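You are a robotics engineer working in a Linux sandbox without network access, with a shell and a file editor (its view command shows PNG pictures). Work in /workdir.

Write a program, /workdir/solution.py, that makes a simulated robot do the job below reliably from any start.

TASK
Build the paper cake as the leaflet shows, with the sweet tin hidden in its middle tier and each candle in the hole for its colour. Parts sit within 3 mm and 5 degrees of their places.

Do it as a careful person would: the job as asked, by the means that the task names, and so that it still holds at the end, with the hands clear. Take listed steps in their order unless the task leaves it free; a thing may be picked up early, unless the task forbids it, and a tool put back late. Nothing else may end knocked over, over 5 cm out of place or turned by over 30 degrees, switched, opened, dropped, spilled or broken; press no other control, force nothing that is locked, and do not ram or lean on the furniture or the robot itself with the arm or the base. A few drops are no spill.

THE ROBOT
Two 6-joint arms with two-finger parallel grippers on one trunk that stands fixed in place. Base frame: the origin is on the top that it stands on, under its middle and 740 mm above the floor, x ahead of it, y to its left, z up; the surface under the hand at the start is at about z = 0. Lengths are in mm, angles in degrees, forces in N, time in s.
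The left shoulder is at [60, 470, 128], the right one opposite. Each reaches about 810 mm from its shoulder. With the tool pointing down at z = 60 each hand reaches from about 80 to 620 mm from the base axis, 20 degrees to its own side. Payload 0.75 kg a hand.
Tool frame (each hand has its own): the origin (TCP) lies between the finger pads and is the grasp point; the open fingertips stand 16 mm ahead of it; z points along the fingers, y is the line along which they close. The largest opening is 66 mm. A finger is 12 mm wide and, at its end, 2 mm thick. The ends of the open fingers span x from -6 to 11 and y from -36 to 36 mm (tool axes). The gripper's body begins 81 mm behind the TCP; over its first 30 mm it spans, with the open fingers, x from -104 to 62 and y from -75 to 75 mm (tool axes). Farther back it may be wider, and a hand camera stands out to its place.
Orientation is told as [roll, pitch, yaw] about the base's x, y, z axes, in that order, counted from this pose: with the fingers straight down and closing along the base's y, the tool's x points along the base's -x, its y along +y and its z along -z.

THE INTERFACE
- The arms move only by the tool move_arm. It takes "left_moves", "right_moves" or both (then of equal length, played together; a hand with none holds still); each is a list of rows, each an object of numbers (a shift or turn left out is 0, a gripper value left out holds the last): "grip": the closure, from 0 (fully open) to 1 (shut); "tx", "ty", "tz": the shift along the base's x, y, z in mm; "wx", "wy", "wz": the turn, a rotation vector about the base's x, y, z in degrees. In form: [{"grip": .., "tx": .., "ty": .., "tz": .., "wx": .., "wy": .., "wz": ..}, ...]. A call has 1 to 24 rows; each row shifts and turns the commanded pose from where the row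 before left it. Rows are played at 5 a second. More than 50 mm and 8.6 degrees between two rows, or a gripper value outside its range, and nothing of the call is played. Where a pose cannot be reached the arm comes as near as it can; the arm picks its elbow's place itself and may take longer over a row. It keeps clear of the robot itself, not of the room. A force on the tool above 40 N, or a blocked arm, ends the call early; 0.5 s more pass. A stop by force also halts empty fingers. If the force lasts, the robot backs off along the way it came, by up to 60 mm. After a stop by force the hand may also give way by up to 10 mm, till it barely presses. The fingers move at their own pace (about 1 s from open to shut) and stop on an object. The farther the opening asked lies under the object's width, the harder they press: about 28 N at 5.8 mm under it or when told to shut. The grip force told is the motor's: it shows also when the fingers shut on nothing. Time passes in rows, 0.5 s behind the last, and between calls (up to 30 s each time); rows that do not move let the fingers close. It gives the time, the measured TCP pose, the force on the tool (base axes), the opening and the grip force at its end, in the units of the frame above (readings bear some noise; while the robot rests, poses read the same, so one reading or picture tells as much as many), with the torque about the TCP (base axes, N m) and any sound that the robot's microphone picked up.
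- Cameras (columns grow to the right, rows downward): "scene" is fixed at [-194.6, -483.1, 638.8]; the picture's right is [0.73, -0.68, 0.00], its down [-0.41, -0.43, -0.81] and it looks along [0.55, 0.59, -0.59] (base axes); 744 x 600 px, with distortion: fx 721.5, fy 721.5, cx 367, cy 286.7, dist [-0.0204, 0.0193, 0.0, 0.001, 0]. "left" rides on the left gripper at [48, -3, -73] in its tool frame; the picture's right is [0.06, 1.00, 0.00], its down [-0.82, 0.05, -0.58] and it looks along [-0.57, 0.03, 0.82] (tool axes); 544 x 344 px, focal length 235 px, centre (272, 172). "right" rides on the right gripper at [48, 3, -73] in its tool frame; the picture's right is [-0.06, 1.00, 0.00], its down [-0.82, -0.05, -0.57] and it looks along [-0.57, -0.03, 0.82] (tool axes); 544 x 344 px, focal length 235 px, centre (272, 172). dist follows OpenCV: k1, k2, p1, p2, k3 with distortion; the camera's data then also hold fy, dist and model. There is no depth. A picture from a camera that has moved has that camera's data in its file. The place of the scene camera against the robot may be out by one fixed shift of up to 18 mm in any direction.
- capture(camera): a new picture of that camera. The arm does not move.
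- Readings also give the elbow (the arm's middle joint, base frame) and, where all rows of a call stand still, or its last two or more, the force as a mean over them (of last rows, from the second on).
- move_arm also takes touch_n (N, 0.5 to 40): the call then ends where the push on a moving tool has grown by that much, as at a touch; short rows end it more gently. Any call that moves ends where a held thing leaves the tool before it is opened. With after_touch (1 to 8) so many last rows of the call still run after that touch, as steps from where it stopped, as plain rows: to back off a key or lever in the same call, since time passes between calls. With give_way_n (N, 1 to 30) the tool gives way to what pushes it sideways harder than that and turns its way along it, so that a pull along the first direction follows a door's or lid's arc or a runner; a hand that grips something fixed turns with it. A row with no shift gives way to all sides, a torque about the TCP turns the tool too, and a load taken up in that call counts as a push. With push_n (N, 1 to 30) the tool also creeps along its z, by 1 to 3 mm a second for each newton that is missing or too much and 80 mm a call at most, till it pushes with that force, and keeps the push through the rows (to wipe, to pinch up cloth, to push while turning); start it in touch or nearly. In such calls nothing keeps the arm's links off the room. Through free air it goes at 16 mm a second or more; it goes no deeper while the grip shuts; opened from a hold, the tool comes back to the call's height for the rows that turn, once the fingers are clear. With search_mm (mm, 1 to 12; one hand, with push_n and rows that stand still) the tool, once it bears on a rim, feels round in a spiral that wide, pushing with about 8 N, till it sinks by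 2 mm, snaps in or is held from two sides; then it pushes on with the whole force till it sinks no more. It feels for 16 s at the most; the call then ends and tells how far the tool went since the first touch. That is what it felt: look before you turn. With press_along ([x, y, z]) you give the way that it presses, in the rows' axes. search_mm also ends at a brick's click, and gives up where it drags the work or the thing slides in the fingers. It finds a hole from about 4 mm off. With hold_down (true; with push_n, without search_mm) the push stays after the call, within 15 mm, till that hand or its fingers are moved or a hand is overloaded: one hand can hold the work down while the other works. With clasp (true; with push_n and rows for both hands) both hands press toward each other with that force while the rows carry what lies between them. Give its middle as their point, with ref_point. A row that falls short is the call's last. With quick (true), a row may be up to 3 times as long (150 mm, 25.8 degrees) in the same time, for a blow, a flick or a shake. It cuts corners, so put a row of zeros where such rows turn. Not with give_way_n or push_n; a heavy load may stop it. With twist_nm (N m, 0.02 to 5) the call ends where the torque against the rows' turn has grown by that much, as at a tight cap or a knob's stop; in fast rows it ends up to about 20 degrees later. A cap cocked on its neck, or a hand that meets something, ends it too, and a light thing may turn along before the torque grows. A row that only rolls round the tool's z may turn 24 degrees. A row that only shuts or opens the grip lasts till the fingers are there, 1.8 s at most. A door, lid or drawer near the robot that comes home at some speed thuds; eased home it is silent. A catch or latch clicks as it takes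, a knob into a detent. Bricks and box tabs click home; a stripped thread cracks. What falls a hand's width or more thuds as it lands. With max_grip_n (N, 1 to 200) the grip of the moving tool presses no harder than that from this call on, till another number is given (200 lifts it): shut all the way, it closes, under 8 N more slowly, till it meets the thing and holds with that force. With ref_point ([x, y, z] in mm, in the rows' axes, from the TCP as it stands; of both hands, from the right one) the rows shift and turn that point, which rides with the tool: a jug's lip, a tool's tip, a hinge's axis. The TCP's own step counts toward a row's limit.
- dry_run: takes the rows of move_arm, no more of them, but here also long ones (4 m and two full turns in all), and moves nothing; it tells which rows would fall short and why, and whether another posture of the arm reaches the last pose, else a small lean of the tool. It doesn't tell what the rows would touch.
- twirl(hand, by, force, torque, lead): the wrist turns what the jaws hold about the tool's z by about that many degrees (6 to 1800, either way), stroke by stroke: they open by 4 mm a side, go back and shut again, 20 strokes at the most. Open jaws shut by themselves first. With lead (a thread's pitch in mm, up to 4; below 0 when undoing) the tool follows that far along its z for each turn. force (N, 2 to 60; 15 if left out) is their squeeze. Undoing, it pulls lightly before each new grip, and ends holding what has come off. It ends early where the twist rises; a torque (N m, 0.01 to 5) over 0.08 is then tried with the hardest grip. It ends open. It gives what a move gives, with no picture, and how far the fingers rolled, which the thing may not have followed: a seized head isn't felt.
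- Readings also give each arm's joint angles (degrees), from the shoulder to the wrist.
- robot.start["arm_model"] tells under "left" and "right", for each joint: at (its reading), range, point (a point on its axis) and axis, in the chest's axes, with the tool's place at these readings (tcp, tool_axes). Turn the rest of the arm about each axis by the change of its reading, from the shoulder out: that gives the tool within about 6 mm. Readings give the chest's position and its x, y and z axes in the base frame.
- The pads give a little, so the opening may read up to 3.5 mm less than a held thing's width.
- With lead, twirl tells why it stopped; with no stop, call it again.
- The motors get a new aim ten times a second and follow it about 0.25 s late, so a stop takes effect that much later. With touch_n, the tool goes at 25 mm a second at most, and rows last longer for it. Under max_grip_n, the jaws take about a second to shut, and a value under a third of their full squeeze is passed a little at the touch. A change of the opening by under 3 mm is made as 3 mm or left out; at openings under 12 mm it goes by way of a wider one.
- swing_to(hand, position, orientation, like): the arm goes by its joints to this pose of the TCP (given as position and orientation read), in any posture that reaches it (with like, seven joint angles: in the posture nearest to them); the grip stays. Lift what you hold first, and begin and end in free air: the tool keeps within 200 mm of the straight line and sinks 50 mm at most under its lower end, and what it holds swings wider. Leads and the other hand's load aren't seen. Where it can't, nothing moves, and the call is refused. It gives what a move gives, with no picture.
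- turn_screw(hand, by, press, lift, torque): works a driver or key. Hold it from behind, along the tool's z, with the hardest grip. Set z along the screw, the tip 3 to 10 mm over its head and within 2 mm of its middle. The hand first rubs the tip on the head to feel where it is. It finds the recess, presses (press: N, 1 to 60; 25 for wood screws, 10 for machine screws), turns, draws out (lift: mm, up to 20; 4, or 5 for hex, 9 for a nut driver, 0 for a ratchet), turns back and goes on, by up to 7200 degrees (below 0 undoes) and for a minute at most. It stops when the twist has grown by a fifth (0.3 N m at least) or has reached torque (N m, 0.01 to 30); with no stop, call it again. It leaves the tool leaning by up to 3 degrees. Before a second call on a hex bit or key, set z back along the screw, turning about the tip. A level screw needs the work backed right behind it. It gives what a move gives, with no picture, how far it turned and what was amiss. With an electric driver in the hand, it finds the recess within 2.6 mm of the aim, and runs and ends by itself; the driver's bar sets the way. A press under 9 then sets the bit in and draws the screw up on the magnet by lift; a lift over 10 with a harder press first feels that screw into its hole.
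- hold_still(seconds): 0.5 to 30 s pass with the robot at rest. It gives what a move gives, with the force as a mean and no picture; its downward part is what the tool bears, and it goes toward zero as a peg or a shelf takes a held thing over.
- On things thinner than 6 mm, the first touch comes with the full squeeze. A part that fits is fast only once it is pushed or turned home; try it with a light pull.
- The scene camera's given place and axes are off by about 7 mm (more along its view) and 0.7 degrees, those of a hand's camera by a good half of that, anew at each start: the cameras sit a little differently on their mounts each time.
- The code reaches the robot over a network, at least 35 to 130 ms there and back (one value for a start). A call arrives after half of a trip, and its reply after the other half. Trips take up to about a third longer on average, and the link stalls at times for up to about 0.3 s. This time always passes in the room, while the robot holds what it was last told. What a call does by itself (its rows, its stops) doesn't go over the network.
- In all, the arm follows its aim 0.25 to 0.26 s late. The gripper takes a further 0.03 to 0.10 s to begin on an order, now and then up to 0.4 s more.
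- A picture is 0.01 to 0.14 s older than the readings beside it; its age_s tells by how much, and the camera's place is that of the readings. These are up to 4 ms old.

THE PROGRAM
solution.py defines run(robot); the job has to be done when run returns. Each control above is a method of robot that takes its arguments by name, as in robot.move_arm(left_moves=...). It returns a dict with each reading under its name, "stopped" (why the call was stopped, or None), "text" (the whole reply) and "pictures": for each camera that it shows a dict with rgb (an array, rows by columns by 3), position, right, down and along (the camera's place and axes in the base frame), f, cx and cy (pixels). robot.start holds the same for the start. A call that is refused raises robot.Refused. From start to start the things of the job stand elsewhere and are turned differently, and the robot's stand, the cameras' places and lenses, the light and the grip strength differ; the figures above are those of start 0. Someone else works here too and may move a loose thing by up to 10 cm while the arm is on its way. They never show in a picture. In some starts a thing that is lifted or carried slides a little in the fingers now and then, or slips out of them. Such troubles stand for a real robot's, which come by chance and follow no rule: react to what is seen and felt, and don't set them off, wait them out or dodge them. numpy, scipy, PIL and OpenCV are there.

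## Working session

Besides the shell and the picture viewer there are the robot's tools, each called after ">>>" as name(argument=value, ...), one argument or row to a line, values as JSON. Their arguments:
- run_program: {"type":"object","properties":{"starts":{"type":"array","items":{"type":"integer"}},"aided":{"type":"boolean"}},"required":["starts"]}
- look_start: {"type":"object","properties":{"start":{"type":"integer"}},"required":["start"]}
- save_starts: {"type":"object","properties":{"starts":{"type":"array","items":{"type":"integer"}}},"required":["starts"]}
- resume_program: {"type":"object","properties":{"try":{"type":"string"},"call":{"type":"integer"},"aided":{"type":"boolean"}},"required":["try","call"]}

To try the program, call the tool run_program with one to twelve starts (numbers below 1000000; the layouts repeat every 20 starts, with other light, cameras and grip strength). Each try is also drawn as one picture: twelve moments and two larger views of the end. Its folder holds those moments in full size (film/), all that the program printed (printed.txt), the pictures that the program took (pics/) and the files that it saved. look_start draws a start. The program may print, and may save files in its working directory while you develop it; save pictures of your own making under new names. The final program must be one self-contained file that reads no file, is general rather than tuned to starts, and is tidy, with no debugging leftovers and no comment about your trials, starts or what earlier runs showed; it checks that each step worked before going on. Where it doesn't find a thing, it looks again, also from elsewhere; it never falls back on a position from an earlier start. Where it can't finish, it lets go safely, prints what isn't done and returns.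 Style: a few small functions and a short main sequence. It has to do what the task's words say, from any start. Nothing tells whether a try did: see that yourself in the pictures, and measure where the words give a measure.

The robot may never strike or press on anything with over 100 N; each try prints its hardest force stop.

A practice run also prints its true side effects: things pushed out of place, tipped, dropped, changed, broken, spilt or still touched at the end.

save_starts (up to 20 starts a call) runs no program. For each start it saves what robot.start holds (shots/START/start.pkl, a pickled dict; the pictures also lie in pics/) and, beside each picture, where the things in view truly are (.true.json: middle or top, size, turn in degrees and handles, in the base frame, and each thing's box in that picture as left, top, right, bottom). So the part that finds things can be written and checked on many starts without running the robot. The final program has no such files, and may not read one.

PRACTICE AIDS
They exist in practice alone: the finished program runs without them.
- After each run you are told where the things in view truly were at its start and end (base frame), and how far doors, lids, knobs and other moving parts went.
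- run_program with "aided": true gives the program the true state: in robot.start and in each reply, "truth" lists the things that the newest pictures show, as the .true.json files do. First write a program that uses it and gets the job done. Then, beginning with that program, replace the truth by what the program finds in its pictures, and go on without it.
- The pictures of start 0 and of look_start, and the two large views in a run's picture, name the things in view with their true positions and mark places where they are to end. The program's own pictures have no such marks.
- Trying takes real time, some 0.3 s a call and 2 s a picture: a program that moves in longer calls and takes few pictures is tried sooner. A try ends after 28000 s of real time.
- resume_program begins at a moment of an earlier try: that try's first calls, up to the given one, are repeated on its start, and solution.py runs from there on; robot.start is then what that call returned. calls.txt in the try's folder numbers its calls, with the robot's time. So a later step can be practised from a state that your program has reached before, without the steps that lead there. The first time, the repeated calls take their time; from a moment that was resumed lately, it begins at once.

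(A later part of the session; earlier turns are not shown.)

```bash
cd /workdir && ls && wc -l src/*.py && cat build.sh dev.py ed.py
```

```text
__pycache__
build.sh
core.py
dev.py
ed.py
exp.py
fake.py
kin.py
meas.py
mont.py
old
pics
runs
shots
show.py
solution.py
src
start0
t10.py
t3.py
t4.py
t5.py
t6.py
t7.py
t8.py
t9.py
v
  115 src/a_geom.py
  210 src/b_parts.py
  237 src/c_vision.py
  163 src/d_arm.py
  120 src/e_room.py
   78 src/f_calib.py
   79 src/g_survey.py
  101 src/h_plan.py
  142 src/i_handle.py
   34 src/y_main.py
 1279 total
#!/bin/bash
cd /workdir; cat src/[a-y]_*.py > core.py
"""dev logging around core"""
import sys,pickle,time,json; sys.path.insert(0,'/workdir')
import core
from core import *
np.set_printoptions(precision=2,suppress=True,linewidth=170)
rad=np.radians
LOG=[];MOVES=[];G=dict(tag='',room=None)
def tag(t): G['tag']=t
_look=Arm.look
def look(s):
    cap=s.robot.capture;box={}
    class R:
        def capture(_,**k): box['o']=cap(**k);return box['o']
    r=s.robot;s.robot=R();p=_look(s);s.robot=r;o=box['o'];room=G['room']
    sh=dict(o['pictures'][s.side])
    LOG.append(dict(call=len(RAW)-1,tag=G['tag'],side=s.side,shot=sh,read=s.read.copy(),opening=s.opening,truth=o.get('truth'),mount=s.mount,all={b.side:(b.read.copy(),b.opening) for b in room.arms},
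        things=[(t.shape.name,t.pose,'arm' if isinstance(t.carrier,Arm) else None if t.carrier is None else 'cake') for t in room.things]));p.n=len(LOG)-1
    return p
Arm.look=look
_play=Arm.play
def play(s,path,touching=False):
    a0,l0,r0=s.aimed.copy(),s.lead.copy(),s.read.copy()
    _play(s,path,touching);MOVES.append(dict(side=s.side,tag=G['tag'],aimed0=a0,lead0=l0,read0=r0,path=np.asarray(path)-rad(s.errors[:6]),lead=s.lead.copy(),read=s.read.copy(),touching=touching,call=len(RAW)-1))
Arm.play=play
_init=Room.__init__
RAW=[]
class Spy:
    def __init__(s,r): s.r=r;s.start=r.start;s.Refused=r.Refused;RAW.append(('start',{},s.strip(r.start)))
    def strip(s,o): return {k:({c:{a:b for a,b in p.items() if a!='rgb'} for c,p in v.items()} if k=='pictures' else v) for k,v in o.items()}
    def __getattr__(s,n):
        def f(**k):
            o=getattr(s.r,n)(**k);RAW.append((n,k,s.strip(o)));return o
        return f
def init(s,robot): _init(s,Spy(robot));G['room']=s
Room.__init__=init
def save():
    room=G['room'];cake=[t for t in room.things if t.shape is CAKE]
    pickle.dump(dict(raw=RAW,log=LOG,moves=MOVES,cake=cake[0].pose if cake else None,errors={a.side:a.errors for a in room.arms}),open('log.pkl','wb'))
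NAMES={'sweet tin':TIN,'middle tier drum':DRUM,'tier lid':LID,'top tier':TOP_TIER,'star topper':STAR,'paper rose':ROSE,**{p+' paper candle':s for p,s in CANDLES.items()}}

import builtins
OUT=open('notes.txt','w')
def fmt(w,th=None):
    if isinstance(w,Thing): return w.shape.name
    if isinstance(w,Find): return f"c{w.covered:.2f} s{w.share:.2f} t{tilt(w.pose):.1f} mid{apply(w.pose,th.shape.middle).round(1)} moved{(apply(w.pose,th.shape.middle)-th.middle).round(1)}"
    if isinstance(w,Fit):
        ax=th.carrier.pose if isinstance(th.carrier,Arm) else frame(place=th.middle)
        return f"s{w.share:.2f} n{w.count} d{to_six(inverse(ax)@w.pose@inverse(th.pose)@ax).round(1)} tip{(w.pose[:3,3]-th.pose[:3,3]).round(2)}"
    if isinstance(w,Hop):
        g=w.grip;return f"{w.arm.side} lean{np.degrees(np.arctan2(g[2,0],-g[2,2]))*-1:.0f} z{g[2,3]:.0f} to{w.seat.pose[:3,3].round()} t{tilt(w.seat.pose):.0f}"
    if isinstance(w,list): return ' '.join(f"#{p.n}:{(apply(p.correction,th.pose[:3,3])-th.pose[:3,3]).round(1)}" for p in w)
    if isinstance(w,tuple): return str(np.array(w).round(1))
    if isinstance(w,float): return f'{w:.1f}'
    return str(w)
def note(*w):
    th=next((x for x in w if isinstance(x,Thing)),None);G['tag']=w[0]
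    print(f'[{len(RAW)-1} #{len(LOG)-1}]',*[fmt(x,th) for x in w],file=OUT,flush=True)
core.note=note
def pr(*w): builtins.print(*w);note('TROUBLE',*[str(x) for x in w])
core.print=pr
def run(robot):
    try: core.run(robot)
    finally: save();note('cpu',time.process_time())
def sub(f,*pairs):
    s=open('/workdir/src/'+f).read()
    for a,b in zip(pairs[::2],pairs[1::2]):
        assert a in s,(f,a)
        s=s.replace(a,b)
    open('/workdir/src/'+f,'w').write(s)
def cut(f,a,b,new):
    s=open('/workdir/src/'+f).read();i=s.index(a);j=s.index(b,i) if b else len(s)
    open('/workdir/src/'+f,'w').write(s[:i]+new+s[j:])
```

```bash
cd /workdir && cat src/a_geom.py src/b_parts.py
```

```text
import functools
import itertools
from collections import namedtuple

import cv2
import numpy as np
from scipy.optimize import least_squares
from scipy.sparse.csgraph import dijkstra
from scipy.spatial.distance import cdist
from scipy.spatial.transform import Rotation

norm = np.linalg.norm
UP = np.array([0.0, 0.0, 1.0])
RANDOM = np.random.default_rng(1)


class Trouble(Exception):
    """A step went wrong in a way that a fresh look may put right."""


# ---------------------------------------------------------------- poses and arm kinematics

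def spin(axis, angle):
    """Rotation matrices about a coordinate axis (0, 1 or 2), one for each angle in radians."""
    i, j = (axis + 1) % 3, (axis + 2) % 3
    turn = np.zeros(np.shape(angle) + (3, 3))
    turn[..., axis, axis] = 1
    turn[..., i, i] = turn[..., j, j] = np.cos(angle)
    turn[..., j, i] = np.sin(angle)
    turn[..., i, j] = -turn[..., j, i]
    return turn


def frame(turn=np.eye(3), place=(0, 0, 0)):
    pose = np.zeros(np.broadcast_shapes(np.shape(turn)[:-2], np.shape(place)[:-1]) + (4, 4))
    pose[..., :3, :3], pose[..., :3, 3], pose[..., 3, 3] = turn, place, 1
    return pose


def inverse(pose):
    back = np.swapaxes(pose[..., :3, :3], -1, -2)
    return frame(back, -(back @ pose[..., :3, 3:])[..., 0])


def apply(pose, points):
    return np.asarray(points, float) @ np.swapaxes(pose[..., :3, :3], -1, -2) + (
        pose[:3, 3] if pose.ndim == 2 else pose[..., None, :3, 3])


def shifted(pose, by):
    return frame(place=by) @ pose


def to_pose(six):
    """A pose from a rotation vector in degrees and a shift; to_six is the reverse."""
    return frame(Rotation.from_rotvec(six[..., :3], degrees=True).as_matrix(), six[..., 3:])


def to_six(pose):
    return np.concatenate([Rotation.from_matrix(pose[..., :3, :3]).as_rotvec(degrees=True), pose[..., :3, 3]], -1)


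def tilt(pose):
    return np.degrees(np.arccos(np.clip(pose[2, 2], -1, 1)))


def level(pose):
    """A pose stood flat on the table."""
    return frame(spin(2, np.arctan2(pose[1, 0], pose[0, 0])), pose[:3, 3] * [1, 1, 0])


def note(*what):
    pass


def unit(vectors):
    return vectors / (norm(vectors, axis=-1, keepdims=True) + 1e-9)


def ramp(value, low, high):
    return np.clip((value - low) / (high - low), 0, 1)


TOOL_DOWN = np.diag([-1.0, 1.0, -1.0])
UPPER_ARM, FOREARM, HAND = np.array([59.55, 0, 300]), 300, 200
JOINT_LOW = np.radians([-74, -80, 33, -160, 16, -160])
JOINT_HIGH = np.radians([74, 63, 165, 160, 116, 160])


def forward(joints):
    """Tool pose and elbow from the shoulder. Joints: waist, shoulder, elbow, forearm roll, wrist pitch, wrist roll."""
    q = np.moveaxis(joints, -1, 0)
    upper = spin(2, q[0]) @ spin(1, q[1])
    fore = upper @ spin(1, q[2] - np.pi / 2)
    tool = fore @ spin(0, q[3]) @ spin(1, q[4] + np.pi / 2) @ spin(2, q[5])
    elbow = upper @ UPPER_ARM
    return frame(tool, elbow + FOREARM * fore[..., 0] + HAND * tool[..., 2]), elbow


def backward(pose):
    """Joints for a tool pose, elbow up and wrist bent down. Out of reach gives a straight elbow."""
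    wrist = pose[..., :3, 3] - HAND * pose[..., :3, 2]
    upper, crank = norm(UPPER_ARM), np.arctan2(UPPER_ARM[0], UPPER_ARM[2])
    bend = np.arccos(np.clip(((wrist ** 2).sum(-1) - upper ** 2 - FOREARM ** 2) / (2 * upper * FOREARM), -1, 1))
    waist = np.arctan2(wrist[..., 1], wrist[..., 0])
    lean = (np.arctan2(norm(wrist[..., :2], axis=-1), wrist[..., 2])
            - np.arctan2(FOREARM * np.sin(bend), upper + FOREARM * np.cos(bend)))
    rest = np.swapaxes(spin(2, waist) @ spin(1, lean + bend - np.pi / 2), -1, -2) @ pose[..., :3, :3]
    return np.stack([waist, lean - crank, bend + crank, np.arctan2(rest[..., 1, 2], -rest[..., 2, 2]),
                     np.arccos(np.clip(rest[..., 0, 2], -1, 1)), np.arctan2(rest[..., 0, 1], -rest[..., 0, 0])], -1)


def leaning(heading, lean, roll=0.0):
    """Tool axes with the fingers leaning from straight down toward a heading (radians)."""
    return spin(2, heading) @ spin(1, -np.asarray(lean)) @ spin(2, roll) @ TOOL_DOWN


# ---------------------------------------------------------------- what the things look like

# Paints as (hue, hue tolerance, least saturation, most saturation); pale ones count by their brightness.
PAINTS = {
    "red": (2, 11, 0.56, 1), "orange": (25, 8, 0.72, 1), "yellow": (49, 9, 0.58, 1), "green": (115, 32, 0.3, 1),
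    "blue": (224, 20, 0.36, 1), "purple": (278, 20, 0.42, 1), "pink": (340, 15, 0.28, 0.56),
    "teal": (138, 42, 0.18, 0.45), "lilac": (298, 40, 0.16, 0.36), "gold": (39, 8, 0.74, 1),
    "crimson": (353, 11, 0.55, 1), "wood": (31, 13, 0.3, 0.75), "pale": (0, 360, -1, 0.24),
}
PAINT_TABLE = np.array(list(PAINTS.values()), float)
CANDLE_PAINTS = ("red", "orange", "yellow", "green", "blue", "purple", "pink")
SQUARE = np.array([[1, 1, 0], [-1, 1, 0], [-1, -1, 0], [1, -1, 0]], float)

Tube = namedtuple("Tube", "radius low high bore", defaults=[-1e3])
Block = namedtuple("Block", "middle half")
# The line along which the pads may bear: its lowest and highest z, the width there, its y, and the yaws that are alike.
Hold = namedtuple("Hold", "low high width offset yaws", defaults=[0, np.radians(np.arange(0, 360, 15))])
# edges: place, direction, way into the paint, normal, paint. skin: place, normal, area, paint.
Surface = namedtuple("Surface", "edges skin band", defaults=[np.zeros((0, 8)), None])


def samples(paint, points, *columns):
    columns = [np.broadcast_to(column, (len(points), np.shape(column)[-1])) for column in columns]
    return np.hstack([points, *columns, np.full((len(points), 1), list(PAINTS).index(paint))])


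def spokes(count):
    return spin(2, np.arange(count) * 2 * np.pi / count)[..., 0]


def ring(radius, centre, paint, inside=True, facing=UP):
    """A round edge with the paint inside or outside it."""
    out = spokes(int(np.clip(radius * 1.5, 12, 48)))
    return Surface(samples(paint, centre + radius * out, np.cross(UP, out), -out if inside else out, facing))


def filled(edges, area, halo=0):
    """A flat face within the edges; halo is the width of a border that has to look different."""
    points, middle, paint = edges[:, :3], edges[:, :3].mean(0), list(PAINTS)[int(edges[0, 12])]
    inner = np.vstack([middle + size * (points[first::step] - middle)
                       for size, first, step in ((0.92, 0, 2), (0.72, 1, 2), (0.4, 0, 3))])
    skin = [samples(paint, inner, edges[0, 9:12], [area / len(inner)])]
    if halo:
        skin.append(samples(paint, points - halo * edges[:, 6:9], edges[0, 9:12], [-0.6 * area / len(points)]))
    return Surface(edges, np.vstack(skin))


def disc(radius, height, paint, facing=UP, halo=0):
    return filled(ring(radius, height * UP, paint, True, facing).edges, np.pi * radius ** 2, halo)


def face(corners, paint, count, halo=0):
    """A flat face whose corners run anticlockwise; count is the number of samples on each side."""
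    following = np.roll(corners, -1, 0)
    area = np.cross(corners, following).sum(0) / 2
    steps = (np.arange(count)[:, None] + 0.5) / count
    return filled(np.vstack([samples(paint, a + steps * (b - a), unit(b - a), unit(np.cross(area, b - a)), unit(area))
                             for a, b in zip(corners, following)]), norm(area), halo)


def band(radius, low, high, paint, rims=(True, True)):
    """The side of a cylinder; rims tells whether its lower and upper ends show as edges."""
    out, few = spokes(int(np.clip(radius * 1.5, 16, 48))), spokes(int(np.clip(radius, 8, 20)))
    edges = [samples(paint, radius * out + height * UP, np.cross(UP, out), inward, out)[:len(out) * shows]
             for height, inward, shows in zip((low, high), (UP, -UP), rims)]
    heights = np.linspace(low, high, int((high - low) / 7) + 3)[1:-1]
    area = 2 * np.pi * radius * (high - low) / len(few) / len(heights)
    skin = [samples(paint, radius * few + height * UP, few, [area]) for height in heights]
    return Surface(np.vstack(edges), np.vstack(skin), (radius, low, high, paint))


def stalk(radius, length, paint):
    return band(radius, 0, length, paint, (True, False))._replace(skin=np.zeros((0, 8)))


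class Shape:
    """Solids for room and sight, painted surfaces for the cameras, and the tilts (degrees) it can rest at."""

    def __init__(self, name, solids, surfaces=(), tilts=(0,), hold=None):
        self.name, self.solids, self.tilts, self.hold = name, solids, tilts, hold
        self.edges = np.vstack([surface.edges for surface in surfaces] + [np.zeros((0, 13))])
        self.skin = np.vstack([surface.skin for surface in surfaces] + [np.zeros((0, 8))])
        self.bands = [surface.band for surface in surfaces if surface.band]
        self.hull = np.vstack([solid.middle + solid.half * np.array(list(itertools.product((-1, 0, 1), repeat=3)))
                               if isinstance(solid, Block) else
                               np.vstack([solid.radius * spokes(int(4 + solid.radius / 3)) + height * UP
                                          for height in (solid.low, (solid.low + solid.high) / 2, solid.high)])
                               for solid in solids])
        self.middle = (self.hull.min(0) + self.hull.max(0)) / 2 * UP
        self.size = norm(self.hull - self.middle, axis=1).max()

    def distance(self, points):
        """How far points in its own frame lie outside it; negative inside."""
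        x, y, z = np.ascontiguousarray(points.T)
        nearest, radial = np.inf, np.sqrt(x * x + y * y)
        for solid in self.solids:
            if isinstance(solid, Block):
                past = [np.abs(values - middle) - half for values, middle, half in zip((x, y, z), *solid)]
            else:
                past = [np.maximum(radial - solid.radius, solid.bore - radial), np.maximum(solid.low - z, z - solid.high)]
            outside = np.sqrt(sum(np.maximum(values, 0) ** 2 for values in past))
            nearest = np.minimum(nearest, outside + np.minimum(functools.reduce(np.maximum, past), 0))
        return nearest

    def outline(self, eye):
        """The edges that face an eye, with the side contours of the cylinders."""
        edges = [self.edges[(unit(eye - self.edges[:, :3]) * self.edges[:, 9:12]).sum(1) > 0.15]]
        for radius, low, high, paint in self.bands:
            if norm(eye[:2]) > 1.5 * radius and high - low > 4:
                heights = np.linspace(low, high, int((high - low) / 3) + 4)[1:-1, None]
                for side in (1, -1):
                    out = spin(2, np.arctan2(eye[1], eye[0]) + side * np.arccos(radius / norm(eye[:2])))[:, 0]
                    edges.append(samples(paint, radius * out + heights * UP, UP, -out, out))
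        return np.vstack(edges)


def tray(name, inner_parts):
    """Things stand in it, so only its border counts: wood inside and none outside."""
    rims = [Block((0, y, 9), (126, 2.5, 9)) for y in (-109, 109)] + [Block((x, 0, 9), (2.5, 111, 9)) for x in (-124, 124)]
    edges = face(SQUARE * [126, 111, 0] + 17 * UP, "wood", 20).edges
    border = [samples("wood", edges[::2, :3] + inward * edges[::2, 6:9], UP, [np.sign(inward)]) for inward in (-25, -8, 4, 16)]
    return Shape(name, [Block((0, 0, 4), (126, 111, 4))] + rims + inner_parts, [Surface(edges, np.vstack(border[::-1]))])


def candle(paint):
    """Its foot may be sunk in a hole, so only its edges count there."""
    beyond = band(5.9, 64, 80, paint).skin * [1, 1, 1, 1, 1, 1, -0.5, 1]
    return Shape(paint + " candle", [Tube(5.9, 0, 62), Tube(2.5, 62, 76)],
                 [band(5.9, 0, 62, paint)._replace(skin=band(5.9, 14, 62, paint).skin), disc(5.9, 62, paint),
                  Surface(ring(5.9, 0 * UP, paint, True, -UP).edges, beyond),
                  band(2.2, 64, 72, "gold", (False, False))._replace(band=None)], (0, 90), Hold(2, 62, 11.8))


def star():
    corners = np.array([(10.5 if k % 2 else 24) * way for k, way in enumerate(spokes(10)[:, [1, 2, 0]])]) + 50 * UP
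    front, back = corners + [0, 4, 0], corners - [0, 4, 0]
    rim = [face(np.array([front[k], front[k - 1], back[k - 1], back[k]]), "gold", 2) for k in range(10)]
    return Shape("star", [Tube(3, 0, 40), Block((0, 0, 52), (23, 4, 22))],
                 [face(front, "gold", 4), face(back[::-1], "gold", 4), stalk(2.9, 32, "wood")] + rim,
                 (0, 90), Hold(43, 62, 8, 0, np.radians([0, 180])))


BOARD_TOP, TIER_TOP, BOSS_TOP = 12.0, 60.2, 68.0
CANDLE_HOLES = {paint: spin(2, np.radians(210 - 40 * k)) @ [66, 0, TIER_TOP] for k, paint in enumerate(CANDLE_PAINTS)}
ROSE_HOLES = 80 * SQUARE + BOARD_TOP * UP
CAKE = Shape("cake base", [Block((0, 0, 6), (100, 100, 6)), Tube(80, BOARD_TOP, TIER_TOP), Tube(43.5, TIER_TOP, BOSS_TOP)],
             [ring(79.9, TIER_TOP * UP, "pale"), face(100.2 * SQUARE + BOARD_TOP * UP, "pale", 14)]
             + [ring(radius, hole, paint, radius > 10) for paint, hole in CANDLE_HOLES.items() for radius in (11.9, 6.0)]
             + [ring(3.9, hole, "pale", False) for hole in ROSE_HOLES])
TIN = Shape("sweet tin", [Tube(22, 0, 18)],
            [band(21, 1.3, 13, "red", (True, False)), band(22, 13.5, 17.4, "red", (False, False)),
             Surface(ring(21.7, 17.9 * UP, "red").edges, disc(22, 18, "red").skin[:16]), disc(21, 0, "red", -UP)],
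            (0, 90, 180), Hold(1, 17, 44))
DRUM = Shape("drum", [Tube(47, 0, 42, 44)],
             [band(47, 2.5, 25, "teal", (True, False)), ring(47.3, 42 * UP, "pale"), ring(44, 42 * UP, "pale", False)],
             (0, 90, 180), Hold(2, 42, 3, 45.5))
LID = Shape("lid", [Tube(43.5, 0, 6), Tube(49, 6, 10), Tube(16.2, 10, 24)],
            [disc(49.2, 10, "pale", halo=6), ring(16.3, 24.2 * UP, "pale")], (0, 20), Hold(10, 24, 32.5))
TOP_TIER = Shape("top tier", [Tube(27, 0, 38)],
                 [band(27, 2.8, 23, "lilac", (True, False)), disc(27.1, 38, "pale"), ring(3.1, 38 * UP, "pale", False)],
                 (0, 90, 180), Hold(2, 38, 54))
STAR = star()
CANDLES = {paint: candle(paint) for paint in CANDLE_PAINTS}
ROSE = Shape("rose", [Tube(3.4, 0, 8.3), Tube(13.2, 8.3, 10), Tube(12, 10, 22)],
             [band(11.8, 9.6, 22, "crimson"), disc(12, 22.2, "crimson"), band(12.8, 8.3, 9.3, "green", (True, False)),
              disc(12.8, 8.3, "green", -UP), stalk(3.4, 8.3, "green")],
             (0, 41, 65, 90, 135, 180), Hold(8.5, 24.3, 26.4))
TRAY = tray("tray", [Block((0, 0, 9), (3, 111, 9))])
RACK_TRAY = tray("rack tray", [Block((x, 0, 11), (12, 100, 11)) for x in (-85, 0, 85)])
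BACK_WALL = Shape("room kept for the leaflet", [Block((0, 6, 151), (450, 6, 150))])
TRUNK = Shape("trunk", [Tube(70, 0, 100), Tube(45, 100, 800)])


class Thing:
    """A shape and where it is: in the room, or riding on a hand or on the cake."""

    def __init__(self, shape, pose=None):
        self.shape, self.carrier, self.local = shape, None, pose

    @property
    def pose(self):
        return self.local if self.carrier is None else self.carrier.pose @ self.local

    def put(self, pose, carrier=None):
        self.carrier, self.local = carrier, pose if carrier is None else inverse(carrier.pose) @ pose

    @property
    def middle(self):
        return apply(self.pose, self.shape.middle)


def distance(things, points, most):
    """How far each point is from the nearest of the things, up to most."""
    flat = points.reshape(-1, 3)
    gaps, squares = np.full(len(flat), float(most)), np.einsum("ij,ij->i", flat, flat)
    for thing in things:
        middle = thing.middle
        near = np.flatnonzero(squares - flat @ (2 * middle) < (thing.shape.size + most) ** 2 - middle @ middle)
        if len(near):
            gaps[near] = np.minimum(gaps[near], thing.shape.distance(apply(inverse(thing.pose), flat[near])))
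    return gaps.reshape(points.shape[:-1])


def hidden(things, points, eyes, start=1.5):
    """Whether the things stand between each point and its eye."""
    ray = eyes - points
    reach = np.minimum(start + np.cumsum(np.minimum(np.arange(40), 8.0)), norm(ray, axis=-1, keepdims=True))
    return distance(things, points[..., None, :] + reach[..., None] * unit(ray)[..., None, :], 0).min(-1) < -0.1
```

```bash
cd /workdir && cat src/c_vision.py src/d_arm.py
```

```text
# ---------------------------------------------------------------- seeing

def likeness(rgb, paints):
    """How much each colour looks like a paint (rows of PAINT_TABLE), from 0 to 1."""
    hue, saturation, value = np.moveaxis(cv2.cvtColor(np.maximum(rgb, 1e-3), cv2.COLOR_RGB2HSV), -1, 0)
    middle, tolerance, least, most = np.moveaxis(np.asarray(paints, np.float32), -1, 0)
    off = np.abs((hue - middle + 180) % 360 - 180)
    return (ramp(off, 1.5 * tolerance, 0.7 * tolerance) * ramp(saturation, least - np.clip(0.35 * least, 0.01, 0.12), least + 0.03)
            * ramp(saturation, most + 0.1, most) * np.where(least < 0, ramp(value, 0.15, 1), ramp(value, 0.04, 0.1)))


# A finger's sections in the tool frame: z, least and most x, inner and outer y from half the opening.
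FINGER = np.array([[16, -5, 5, 0, 2], [0, -11, 11, 1, 10], [-20, -21, 18, 4, 19], [-45, -32, 27, 7, 26],
                   [-58, -28, 27, 7, 29]])


class Picture:
    """A hand camera's picture. Its place follows the arm's calibration as that gets better."""

    def __init__(self, arm, shot):
        self.arm, self.joints, self.correction = arm, arm.read.copy(), np.eye(4)
        self.focal, self.centre = shot["f"], np.array([shot["cx"], shot["cy"]])
        self.rgb = cv2.GaussianBlur(shot["rgb"].astype(np.float32) / 255, (0, 0), 0.6)
        self.size = np.array(self.rgb.shape[1::-1])
        self.fingers = self.finger_mask()
        self.maps = {}

    def finger_mask(self):
        mask = np.zeros(self.rgb.shape[:2], np.uint8)
        for side in (1, -1):
            corners = [[x, side * (self.arm.opening / 2 + y), row[0]] for row in FINGER for x in row[1:3] for y in row[3:]]
            pixels = self.pixels(apply(inverse(self.camera) @ self.arm.pose, corners))
            cv2.fillConvexPoly(mask, cv2.convexHull(pixels.astype(np.int32)), 1)
        return cv2.dilate(mask, np.ones((5, 5), np.uint8)) > 0

    @property
    def camera(self):
        return self.correction @ self.arm.camera(self.joints)

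    def pixels(self, seen):
        return seen[..., :2] / np.maximum(seen[..., 2:], 1) * self.focal + self.centre

    def look_up(self, pixels):
        """Array indices of pixels, and whether they show the room rather than a finger or nothing."""
        inside = ((pixels > 3) & (pixels < self.size - 4)).all(-1)
        whole = np.where(inside[..., None], pixels + 0.5, 0).astype(int)
        index = whole[..., 1], whole[..., 0]
        return index, inside & ~self.fingers[index]

    def painted(self, points, paint):
        """The likeness to a paint where points show, and whether they show."""
        if paint not in self.maps:
            self.maps[paint] = (255 * likeness(self.rgb, PAINTS[paint])).astype(np.uint8)
        index, shown = self.look_up(self.pixels(apply(inverse(self.camera), points)))
        return self.maps[paint][index] * shown / np.float32(255), shown

    def match(self, thing, reach, others):
        """Seeks a thing's edges near their places. Rows: point, plane it has to lie in (scaled to pixels), found."""
        camera, pose = self.camera, thing.pose
        edges = thing.shape.outline(apply(inverse(pose), camera[:3, 3]))
        to_camera = inverse(camera) @ pose
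        seen = apply(to_camera, edges[:, :3])
        keep = self.look_up(self.pixels(seen))[1] & (seen[:, 2] > 30)
        keep[keep] = ~hidden(others, apply(pose, edges[keep, :3]), camera[:3, 3])
        edges, seen = edges[keep], seen[keep]
        if not len(edges):
            return np.zeros((0, 8))
        start = self.pixels(seen)
        along, inward = (self.pixels(seen + 0.1 * edges[:, k:k + 3] @ to_camera[:3, :3].T) - start for k in (3, 6))
        out = unit(along)[:, ::-1] * [1, -1]
        out *= -np.sign((out * inward).sum(1, keepdims=True))
        found, good = self.step_edges(start, out, edges[:, 12].astype(int), reach)
        plane = np.c_[out * self.focal, -((found - self.centre) * out).sum(1)] / seen[:, 2:] @ camera[:3, :3].T
        return np.c_[apply(pose, edges[:, :3]), plane, plane @ camera[:3, 3], good]

    def step_edges(self, start, out, paints, reach):
        """Where each paint ends on a line through start, to a fraction of a pixel, and whether it does."""
        steps = np.arange(-reach - 2.5, reach + 2.6, 0.5)
        line = (start[:, None] + steps[:, None] * out[:, None]).astype(np.float32)
        colours = cv2.remap(self.rgb, line[..., 0], line[..., 1], cv2.INTER_CUBIC, borderMode=cv2.BORDER_REPLICATE)
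        painted = likeness(colours, PAINT_TABLE[paints, None])
        contrast = norm(colours[:, 5:-3] - colours[:, 3:-5], axis=2)
        inner, outer, steps = painted[:, :-8], painted[:, 8:], steps[4:-4]
        peak = (contrast[:, 1:-1] >= contrast[:, :-2]) & (contrast[:, 1:-1] >= contrast[:, 2:])
        score = (contrast * np.maximum(inner - 0.75 * outer, 0) * np.exp(-0.5 * (steps / reach) ** 2))[:, 1:-1] * peak
        row, best = np.arange(len(start)), score.argmax(1) + 1
        before, top, after = (contrast[row, best + k] for k in (-1, 0, 1))
        offset = steps[best] + 0.25 * np.clip((after - before) / np.maximum(2 * top - before - after, 1e-5), -1, 1)
        found = start + offset[:, None] * out
        return found, (score.max(1) > 0.003) & (top > 0.02) & (inner[row, best] > 0.25) & self.look_up(found)[1]


Fit = namedtuple("Fit", "pose information share count")


def fit(thing, pictures, room, doubt, reaches=(6, 3, 2), axes=None):
    """Lays the edges of a thing, and of what rides on it, onto the pictures.

    doubt tells how far it may be out: three turns and three shifts in the frame axes (its own if left out).
    """
    given, prior = thing.local, 1 / np.square(doubt)
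    origin, first = thing.pose if axes is None else axes, thing.pose
    group = [thing] + [other for other in room if other.carrier is thing]
    others = [other for other in set(room) | {thing} if other.shape is not STAR or thing.shape is not STAR]
    change = np.eye(4)
    for reach in reaches:
        thing.put(origin @ change @ inverse(origin) @ first, thing.carrier)
        rows = np.vstack([picture.match(member, reach, others) for picture in pictures for member in group])
        points, planes, levels = np.split(rows[rows[:, 7] > 0, :7], [3, 6], axis=1)
        points = apply(inverse(origin @ change), points)
        for scale in np.maximum(reach * np.array([0.5, 0.3, 0.2, 0.2]), 0.4):
            miss = (apply(origin @ change, points) * planes).sum(1) - levels[:, 0]
            local = planes @ (origin @ change)[:3, :3]
            slope = np.c_[np.radians(np.cross(points, local)), local]
            weighted = slope.T / (1 + (miss / scale) ** 2) / 0.5 ** 2
            information = weighted @ slope
            pull = weighted @ miss + prior * to_six(change)
            change = change @ to_pose(-np.linalg.solve(information + np.diag(prior), pull))
    thing.local = given
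    count = int((np.abs(miss) < 0.9).sum())
    return Fit(origin @ change @ inverse(origin) @ first, information, count / max(len(rows), 1), count)


def cover(shape, poses, pictures):
    """How well the shape's painted skin covers that paint in the pictures, for each pose: at best about 1."""
    skin, total = shape.skin, 0
    points, normals = apply(poses, skin[:, :3]), skin[:, 3:6] @ np.swapaxes(poses[:, :3, :3], 1, 2)
    for picture in pictures:
        weights = np.maximum((unit(picture.camera[:3, 3] - points) * normals).sum(-1), 0) * skin[:, 6]
        for paint in set(skin[:, 7]):
            own = skin[:, 7] == paint
            painted, shown = picture.painted(points[:, own], list(PAINTS)[int(paint)])
            total = total + ((painted - 0.4) * shown * weights[:, own]).sum(1)
    return total / (0.15 * np.maximum(skin[:, 6], 0).sum() * len(pictures))


def guess_cake(picture):
    """The likeliest poses of the cake, from where its coloured flowers show on the plane of its top."""
    cell, margin = 3, 26
    xs, ys = np.arange(60, 720, cell), np.arange(-420, 420, cell)
    plane = np.stack(np.broadcast_arrays(xs[:, None], ys, TIER_TOP), -1)
    spots = {}
    for paint in CANDLE_PAINTS:
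        narrow, wide = (cv2.GaussianBlur(picture.painted(plane, paint)[0], (0, 0), width / cell) for width in (7, 18))
        spots[paint] = np.sqrt(np.maximum(narrow - wide, 0))
    guesses = []
    for yaw in np.radians(np.arange(0, 360, 5)):
        score = 0
        for paint, hole in CANDLE_HOLES.items():
            i, j = np.round(spin(2, yaw)[:2] @ hole / cell).astype(int) + margin
            score = score + spots[paint][i:i + len(xs) - 2 * margin, j:j + len(ys) - 2 * margin]
        i, j = np.unravel_index(score.argmax(), score.shape)
        guesses.append((score[i, j], yaw, xs[i + margin], ys[j + margin]))
    return [frame(spin(2, yaw), [x, y, 0]) for _, yaw, x, y in sorted(guesses, reverse=True)[:3]]


def likely_places(shape, pictures, others, count):
    """Where on the table the pictures agree in showing the shape's paints."""
    cell, width = 4, max(7.0, 0.45 * np.ptp(shape.hull[:, 0]))
    xs, ys = np.arange(20, 700, cell), np.arange(-640, 640, cell)
    main = shape.skin[(shape.skin[:, 7] == shape.skin[0, 7]) & (shape.skin[:, 6] > 0)]
    places = []
    for height in {6 + main[:, 2].mean(), 12}:
        plane = np.stack(np.broadcast_arrays(xs[:, None], ys, height), -1)
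        votes, views = 0, 1
        for picture in pictures:
            nearness = np.minimum(300 / norm(plane - picture.camera[:3, 3], axis=-1), 1.5) ** 2
            painted, shown = picture.painted(plane, list(PAINTS)[int(main[0, 7])])
            votes, views = votes + painted * nearness, views + shown * nearness
        votes = np.where(distance(others, plane, 1) > 0, votes / views, 0)
        narrow, wide = (cv2.GaussianBlur(votes, (0, 0), size * width / cell) for size in (1, 2.5))
        peaks = (narrow - wide >= cv2.dilate(narrow - wide, np.ones((9, 9)))) & (narrow - wide > 0.004)
        places += zip((narrow - wide)[peaks], map(tuple, plane[peaks]))
    kept = []
    for _, place in sorted(places, reverse=True):
        if all(norm(np.subtract(place, other)[:2]) > 1.5 * width for other in kept):
            kept.append(place)
    return np.array(kept[:count])


def resting(shape, values):
    """Poses from rows of the middle's x and y, the support's height, yaw and tilt (degrees)."""
    turn = spin(2, np.radians(values[:, 3])) @ spin(0, np.radians(values[:, 4]))
    return frame(turn, np.c_[values[:, :2] - (turn @ shape.middle)[:, :2],
                             values[:, 2] - (turn[:, 2] @ shape.hull.T).min(1)])


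def evolve(shape, place, pictures, tilts):
    """The resting pose near a place that covers the paint best."""
    loose, level, spread = len(shape.tilts) > 1, max(place[2] - shape.middle[2], 0), 3 + 0.2 * shape.size
    values = np.c_[RANDOM.normal(place[:2], spread, (400, 2)), RANDOM.choice([0, 8, level], 400) * loose,
                   RANDOM.uniform(0, 360, 400), RANDOM.choice(tilts, 400)]
    for size in 0.72 ** np.arange(9):
        best = values[np.argsort(-cover(shape, resting(shape, values), pictures))[:10]]
        steps = size * np.array([spread, spread, 6 * loose, 35, 14 * (len(tilts) > 1)]) * RANDOM.normal(size=(110, 5))
        values = np.vstack([best, np.repeat(best, 11, 0) + steps * (RANDOM.random((110, 5)) < 0.6)])
        values[:, 2] = np.maximum(values[:, 2], -3)
    return resting(shape, best[:1])[0]


def showing(point, pictures, others, count=5):
    """The nearest pictures with a clear view of a point."""
    clear = [picture for picture in pictures if picture.painted(point, "pale")[1]
             and not hidden(others, point, picture.camera[:3, 3], 12)]
    clear.sort(key=lambda picture: norm(picture.camera[:3, 3] - point))
    return [picture for picture in clear if picture.arm is clear[0].arm][:count]


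Find = namedtuple("Find", "score pose covered share")


def assess(shape, pose, pictures, room):
    """Refines a guessed pose and tells how well the pictures bear it out."""
    doubt = [6, 6, 10, 5, 5, 5] if len(shape.tilts) > 1 else [0.3, 0.3, 5, 10, 10, 2]
    fitted = fit(Thing(shape, pose), pictures, room, doubt, (8, 4, 2), frame(place=apply(pose, shape.middle)))
    covered = cover(shape, fitted.pose[None], pictures)[0]
    return Find(fitted.share * np.clip(covered, 0, 1), fitted.pose, covered, fitted.share)


def identify(shape, place, pictures, room):
    """The best account of a shape near a place, standing upright or lying in any way."""
    return max((assess(shape, evolve(shape, place, pictures, tilts), pictures, room) for tilts in ((0,), shape.tilts)),
               key=lambda find: find.score)


def recognise(shape, pictures, room):
    """Things of this shape that the pictures show and the room does not yet hold, the surest first."""
    others = [other for other in room if other.shape not in (TRAY, RACK_TRAY)]
    found = []
    for place in likely_places(shape, pictures, others, 6):
        views = showing(place, pictures, others, int(4 + shape.size / 20))
        if len(views) > 1:
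            found.append(identify(shape, place, views, room))
    return sorted((find for find in found if distance(others, apply(find.pose, [shape.middle]), 9)[0] > 4),
                  key=lambda find: -find.score)


# ---------------------------------------------------------------- an arm

DEAD_BAND = np.radians([0.27, 0.62, 0.36, 0.12, 0.07, 0.27])  # how far friction holds each joint back
WIDEST = 66.0
# Balls that fill the hand, in the tool frame: x, y, z, radius. A finger's y counts from half the opening.
FINGER_BALLS = np.array([[x, radius, z, radius] for z, radius, xs in (
    (14.5, 1.5, (-3.5, 3.5)), (8, 2.7, (-5, 5)), (0, 4.7, (-6.5, 6.5)), (-10, 7, (-9, 7)), (-22, 9.5, (-13, 9)),
    (-35, 11.5, (-17, 12)), (-48, 13, (-20, 14)), (-66, 14, (-15, 6))) for x in xs])
HAND_BALLS = np.array([[x, y, -87, 15] for x in (-20, 9) for y in range(-66, 67, 22)] + [
    [52, 0, -82, 13], [32, 0, -88, 8], [-18, 0, -115, 32], [-58, 0, -120, 20], [-84, 8, -116, 25], [-84, -8, -116, 25],
    [0, 0, -160, 42], [0, 0, -200, 42]], float)


class Arm:
    """One arm. Its joints truly stand a fixed offset from their readings; poses here are true ones."""

    def __init__(self, robot, side):
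        self.robot, self.side = robot, side
        self.shoulder = np.array(robot.start["arm_model"][side]["point"][1]) + robot.start["chest position"]
        self.errors = np.zeros(18)  # six joint offsets, then how the camera and the shoulder sit (see to_pose)
        self.take_readings(robot.start)
        shot = robot.start["pictures"][side]
        axes = Rotation.from_matrix(np.array([shot["right"], shot["down"], shot["along"]]).T).as_matrix()
        self.mount = inverse(self.pose) @ frame(axes, shot["position"])
        self.aimed = self.read  # the readings that the present command should give
        self.lead = np.zeros(6)  # how far the command runs ahead of each joint to overcome its friction

    def take_readings(self, reply):
        turn = Rotation.from_euler("xyz", reply[self.side + "_orientation"], degrees=True).as_matrix()
        self.read = backward(frame(turn @ TOOL_DOWN, reply[self.side + "_position"] - self.shoulder))
        self.opening = reply[self.side + "_opening"]

    @property
    def joints(self):
        return self.read + np.radians(self.errors[:6])

    @property
    def base(self):
        return shifted(to_pose(self.errors[12:]), self.shoulder)

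    @property
    def pose(self):
        return self.tool(self.joints)

    def tool(self, joints):
        return self.base @ forward(joints)[0]

    def solve(self, poses):
        return backward(inverse(self.base) @ poses)

    def camera(self, read, errors=None):
        errors = self.errors if errors is None else errors
        tool = to_pose(errors[12:]) @ forward(read + np.radians(errors[:6]))[0]
        return shifted(tool @ to_pose(errors[6:12]) @ self.mount, self.shoulder)

    def reaches(self, joints, margin=0.0):
        read = joints - np.radians(self.errors[:6])
        return ((read > JOINT_LOW + margin) & (read < JOINT_HIGH - margin)).all(-1)

    def look(self):
        return Picture(self, self.robot.capture(camera=self.side)["pictures"][self.side])

    def body(self, joints, opening, load=np.zeros((0, 3))):
        """Centres and radii of balls that fill the hand, points that it carries, and the arm, for rows of joints."""
        finger = FINGER_BALLS + [0, opening / 2, 0, 0]
        hand = np.vstack([finger, finger * [1, -1, 1, 1], HAND_BALLS, np.c_[load, np.zeros(len(load))]])
        tool, elbow = forward(joints)
        along = np.linspace(0.15, 1, 6)[:, None]
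        forearm = (1 - along) * apply(tool, [[0, 0, -HAND]]) + along * elbow[:, None]
        crank = spin(2, joints[:, 0]) @ spin(1, joints[:, 1]) @ (UPPER_ARM * UP)
        centres = np.concatenate([apply(tool, hand[:, :3]), forearm, crank[:, None], 0.7 * crank[:, None]], 1)
        return apply(self.base, centres), np.r_[hand[:, 3], [42] * 8]

    def balls(self):
        centres, radii = self.body(self.joints[None], self.opening)
        return centres[0], radii

    def command(self):
        """The pose to ask for, allowing for friction and for how far gravity bends each joint."""
        tool, elbow = forward(self.aimed)
        out = spin(2, self.aimed[0])[:, 0]
        wrist, hand = tool[:3, 3] - HAND * tool[:3, 2], tool[:3, 3] - 110 * tool[:3, 2]
        roll_axis = unit(wrist - elbow)
        twist = np.cross(UP, hand - wrist)
        sag = [0, out @ (3.0 * elbow + 0.7 * wrist + 1.3 * hand), out @ (0.7 * wrist + 1.3 * hand - 2.0 * elbow),
               9 * twist @ roll_axis, 3 * twist @ unit(np.cross(roll_axis, tool[:3, 2])), 0]
        return forward(self.aimed + self.lead - np.radians(sag) / 1000)[0]

    def play(self, path, touching=False):
        """Follows joint positions, one a row. Unless it may be touching, later moves start from where it got to."""
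        for part in np.array_split(np.vstack([path, path[-1:]]) - np.radians(self.errors[:6]), 1 + len(path) // 24):
            poses = [self.command()]
            for target in part:
                moves = np.abs(target - self.aimed) > 1e-4
                self.lead = np.where(moves, np.sign(target - self.aimed) * DEAD_BAND, self.lead)
                self.aimed = np.where(moves, target, self.aimed)
                poses.append(self.command())
            poses = np.array(poses)
            turns = to_six(poses[1:] @ inverse(poses[:-1]))[:, :3]
            self.send([dict(zip(("tx", "ty", "tz", "wx", "wy", "wz"), move))
                       for move in np.c_[np.diff(poses[:, :3, 3], axis=0), turns].tolist()])
            if strides(forward(np.array([self.aimed, self.read]))[0])[0] > 30:
                self.aimed = self.read
                raise Trouble(f"the {self.side} arm fell short")
        if not touching:
            self.aimed = self.read

    def send(self, rows, **options):
        reply = self.robot.move_arm(**{self.side + "_moves": rows}, **options)
        self.take_readings(reply)
        if reply["stopped"]:
            self.aimed, self.lead = self.read, np.zeros(6)
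            raise Trouble(f"the {self.side} arm stopped: {reply['stopped']}")

    def follow(self, path, speeds, touching=False):
        """Plays a finely sampled path at so many mm a row, easing in and out."""
        gone = np.r_[0, np.cumsum(strides(self.tool(path)) + 1e-6)]
        speeds = np.minimum(speeds, np.minimum(4 + 0.9 * gone, 1.5 + 1.2 * (gone[-1] - gone)))
        speeds = (speeds + 0.7 * np.abs(gone - gone[:, None])).min(1)
        time = np.r_[0, np.cumsum(np.diff(gone) / speeds[1:])]
        marks = np.linspace(0, time[-1], int(time[-1]) + 2)[1:]
        self.play(np.stack([np.interp(marks, time, column) for column in path.T], 1), touching)

    def line(self, pose, speed=8, touching=False):
        """Moves the tool straight to a pose."""
        start = self.tool(self.aimed + np.radians(self.errors[:6]))
        six = to_six(inverse(start) @ pose)
        path = self.solve(start @ to_pose(six * np.linspace(0, 1, 30)[:, None]))
        if not self.reaches(path, -0.04).all():
            raise Trouble(f"the {self.side} arm cannot reach that far")
        self.follow(path, speed, touching)

    def creep(self, pose, point, touching=False):
        """A short exact move of a point on the tool. The sticky big joints do not reverse; the wrist makes up for it."""
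        def miss(joints):
            tool = self.tool(joints)
            return np.r_[(apply(tool, point) - apply(pose, point)) / [0.1, 0.1, 0.3],
                         to_six(inverse(pose) @ tool)[:3] / 0.5, np.degrees(joints - start) / 5]

        start = self.aimed + np.radians(self.errors[:6])
        sticky = self.lead * [1, 1, 1, 0, 0, 1]
        limits = np.where(sticky > 0, start - 1e-6, -np.inf), np.where(sticky < 0, start + 1e-6, np.inf)
        self.follow(np.linspace(start, least_squares(miss, start, bounds=limits).x, 12), 3, touching)

    def settle(self, pose, point, within=0.2):
        """Brings a point on the tool exactly to where it lies at the given pose."""
        for _ in range(5):
            miss = apply(self.pose, point) - apply(pose, point)
            if norm(miss * [1, 1, 0.25]) < within:
                return
            self.line(pose, 4) if norm(miss) > 4 else self.creep(pose, point)

    def open_to(self, width, **options):
        self.send([{"grip": float(np.clip(1 - width / WIDEST, 0, 1))}], **options)


def strides(poses):
    """The length of each step along poses, a degree counting as 5 mm."""
    steps = inverse(poses[..., :-1, :, :]) @ poses[..., 1:, :, :]
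    angle = np.arccos(np.clip((np.trace(steps, axis1=-2, axis2=-1) - 2) / 2, -1, 1))
    return np.maximum(norm(steps[..., :3, 3], axis=-1), 5 * np.degrees(angle))
```

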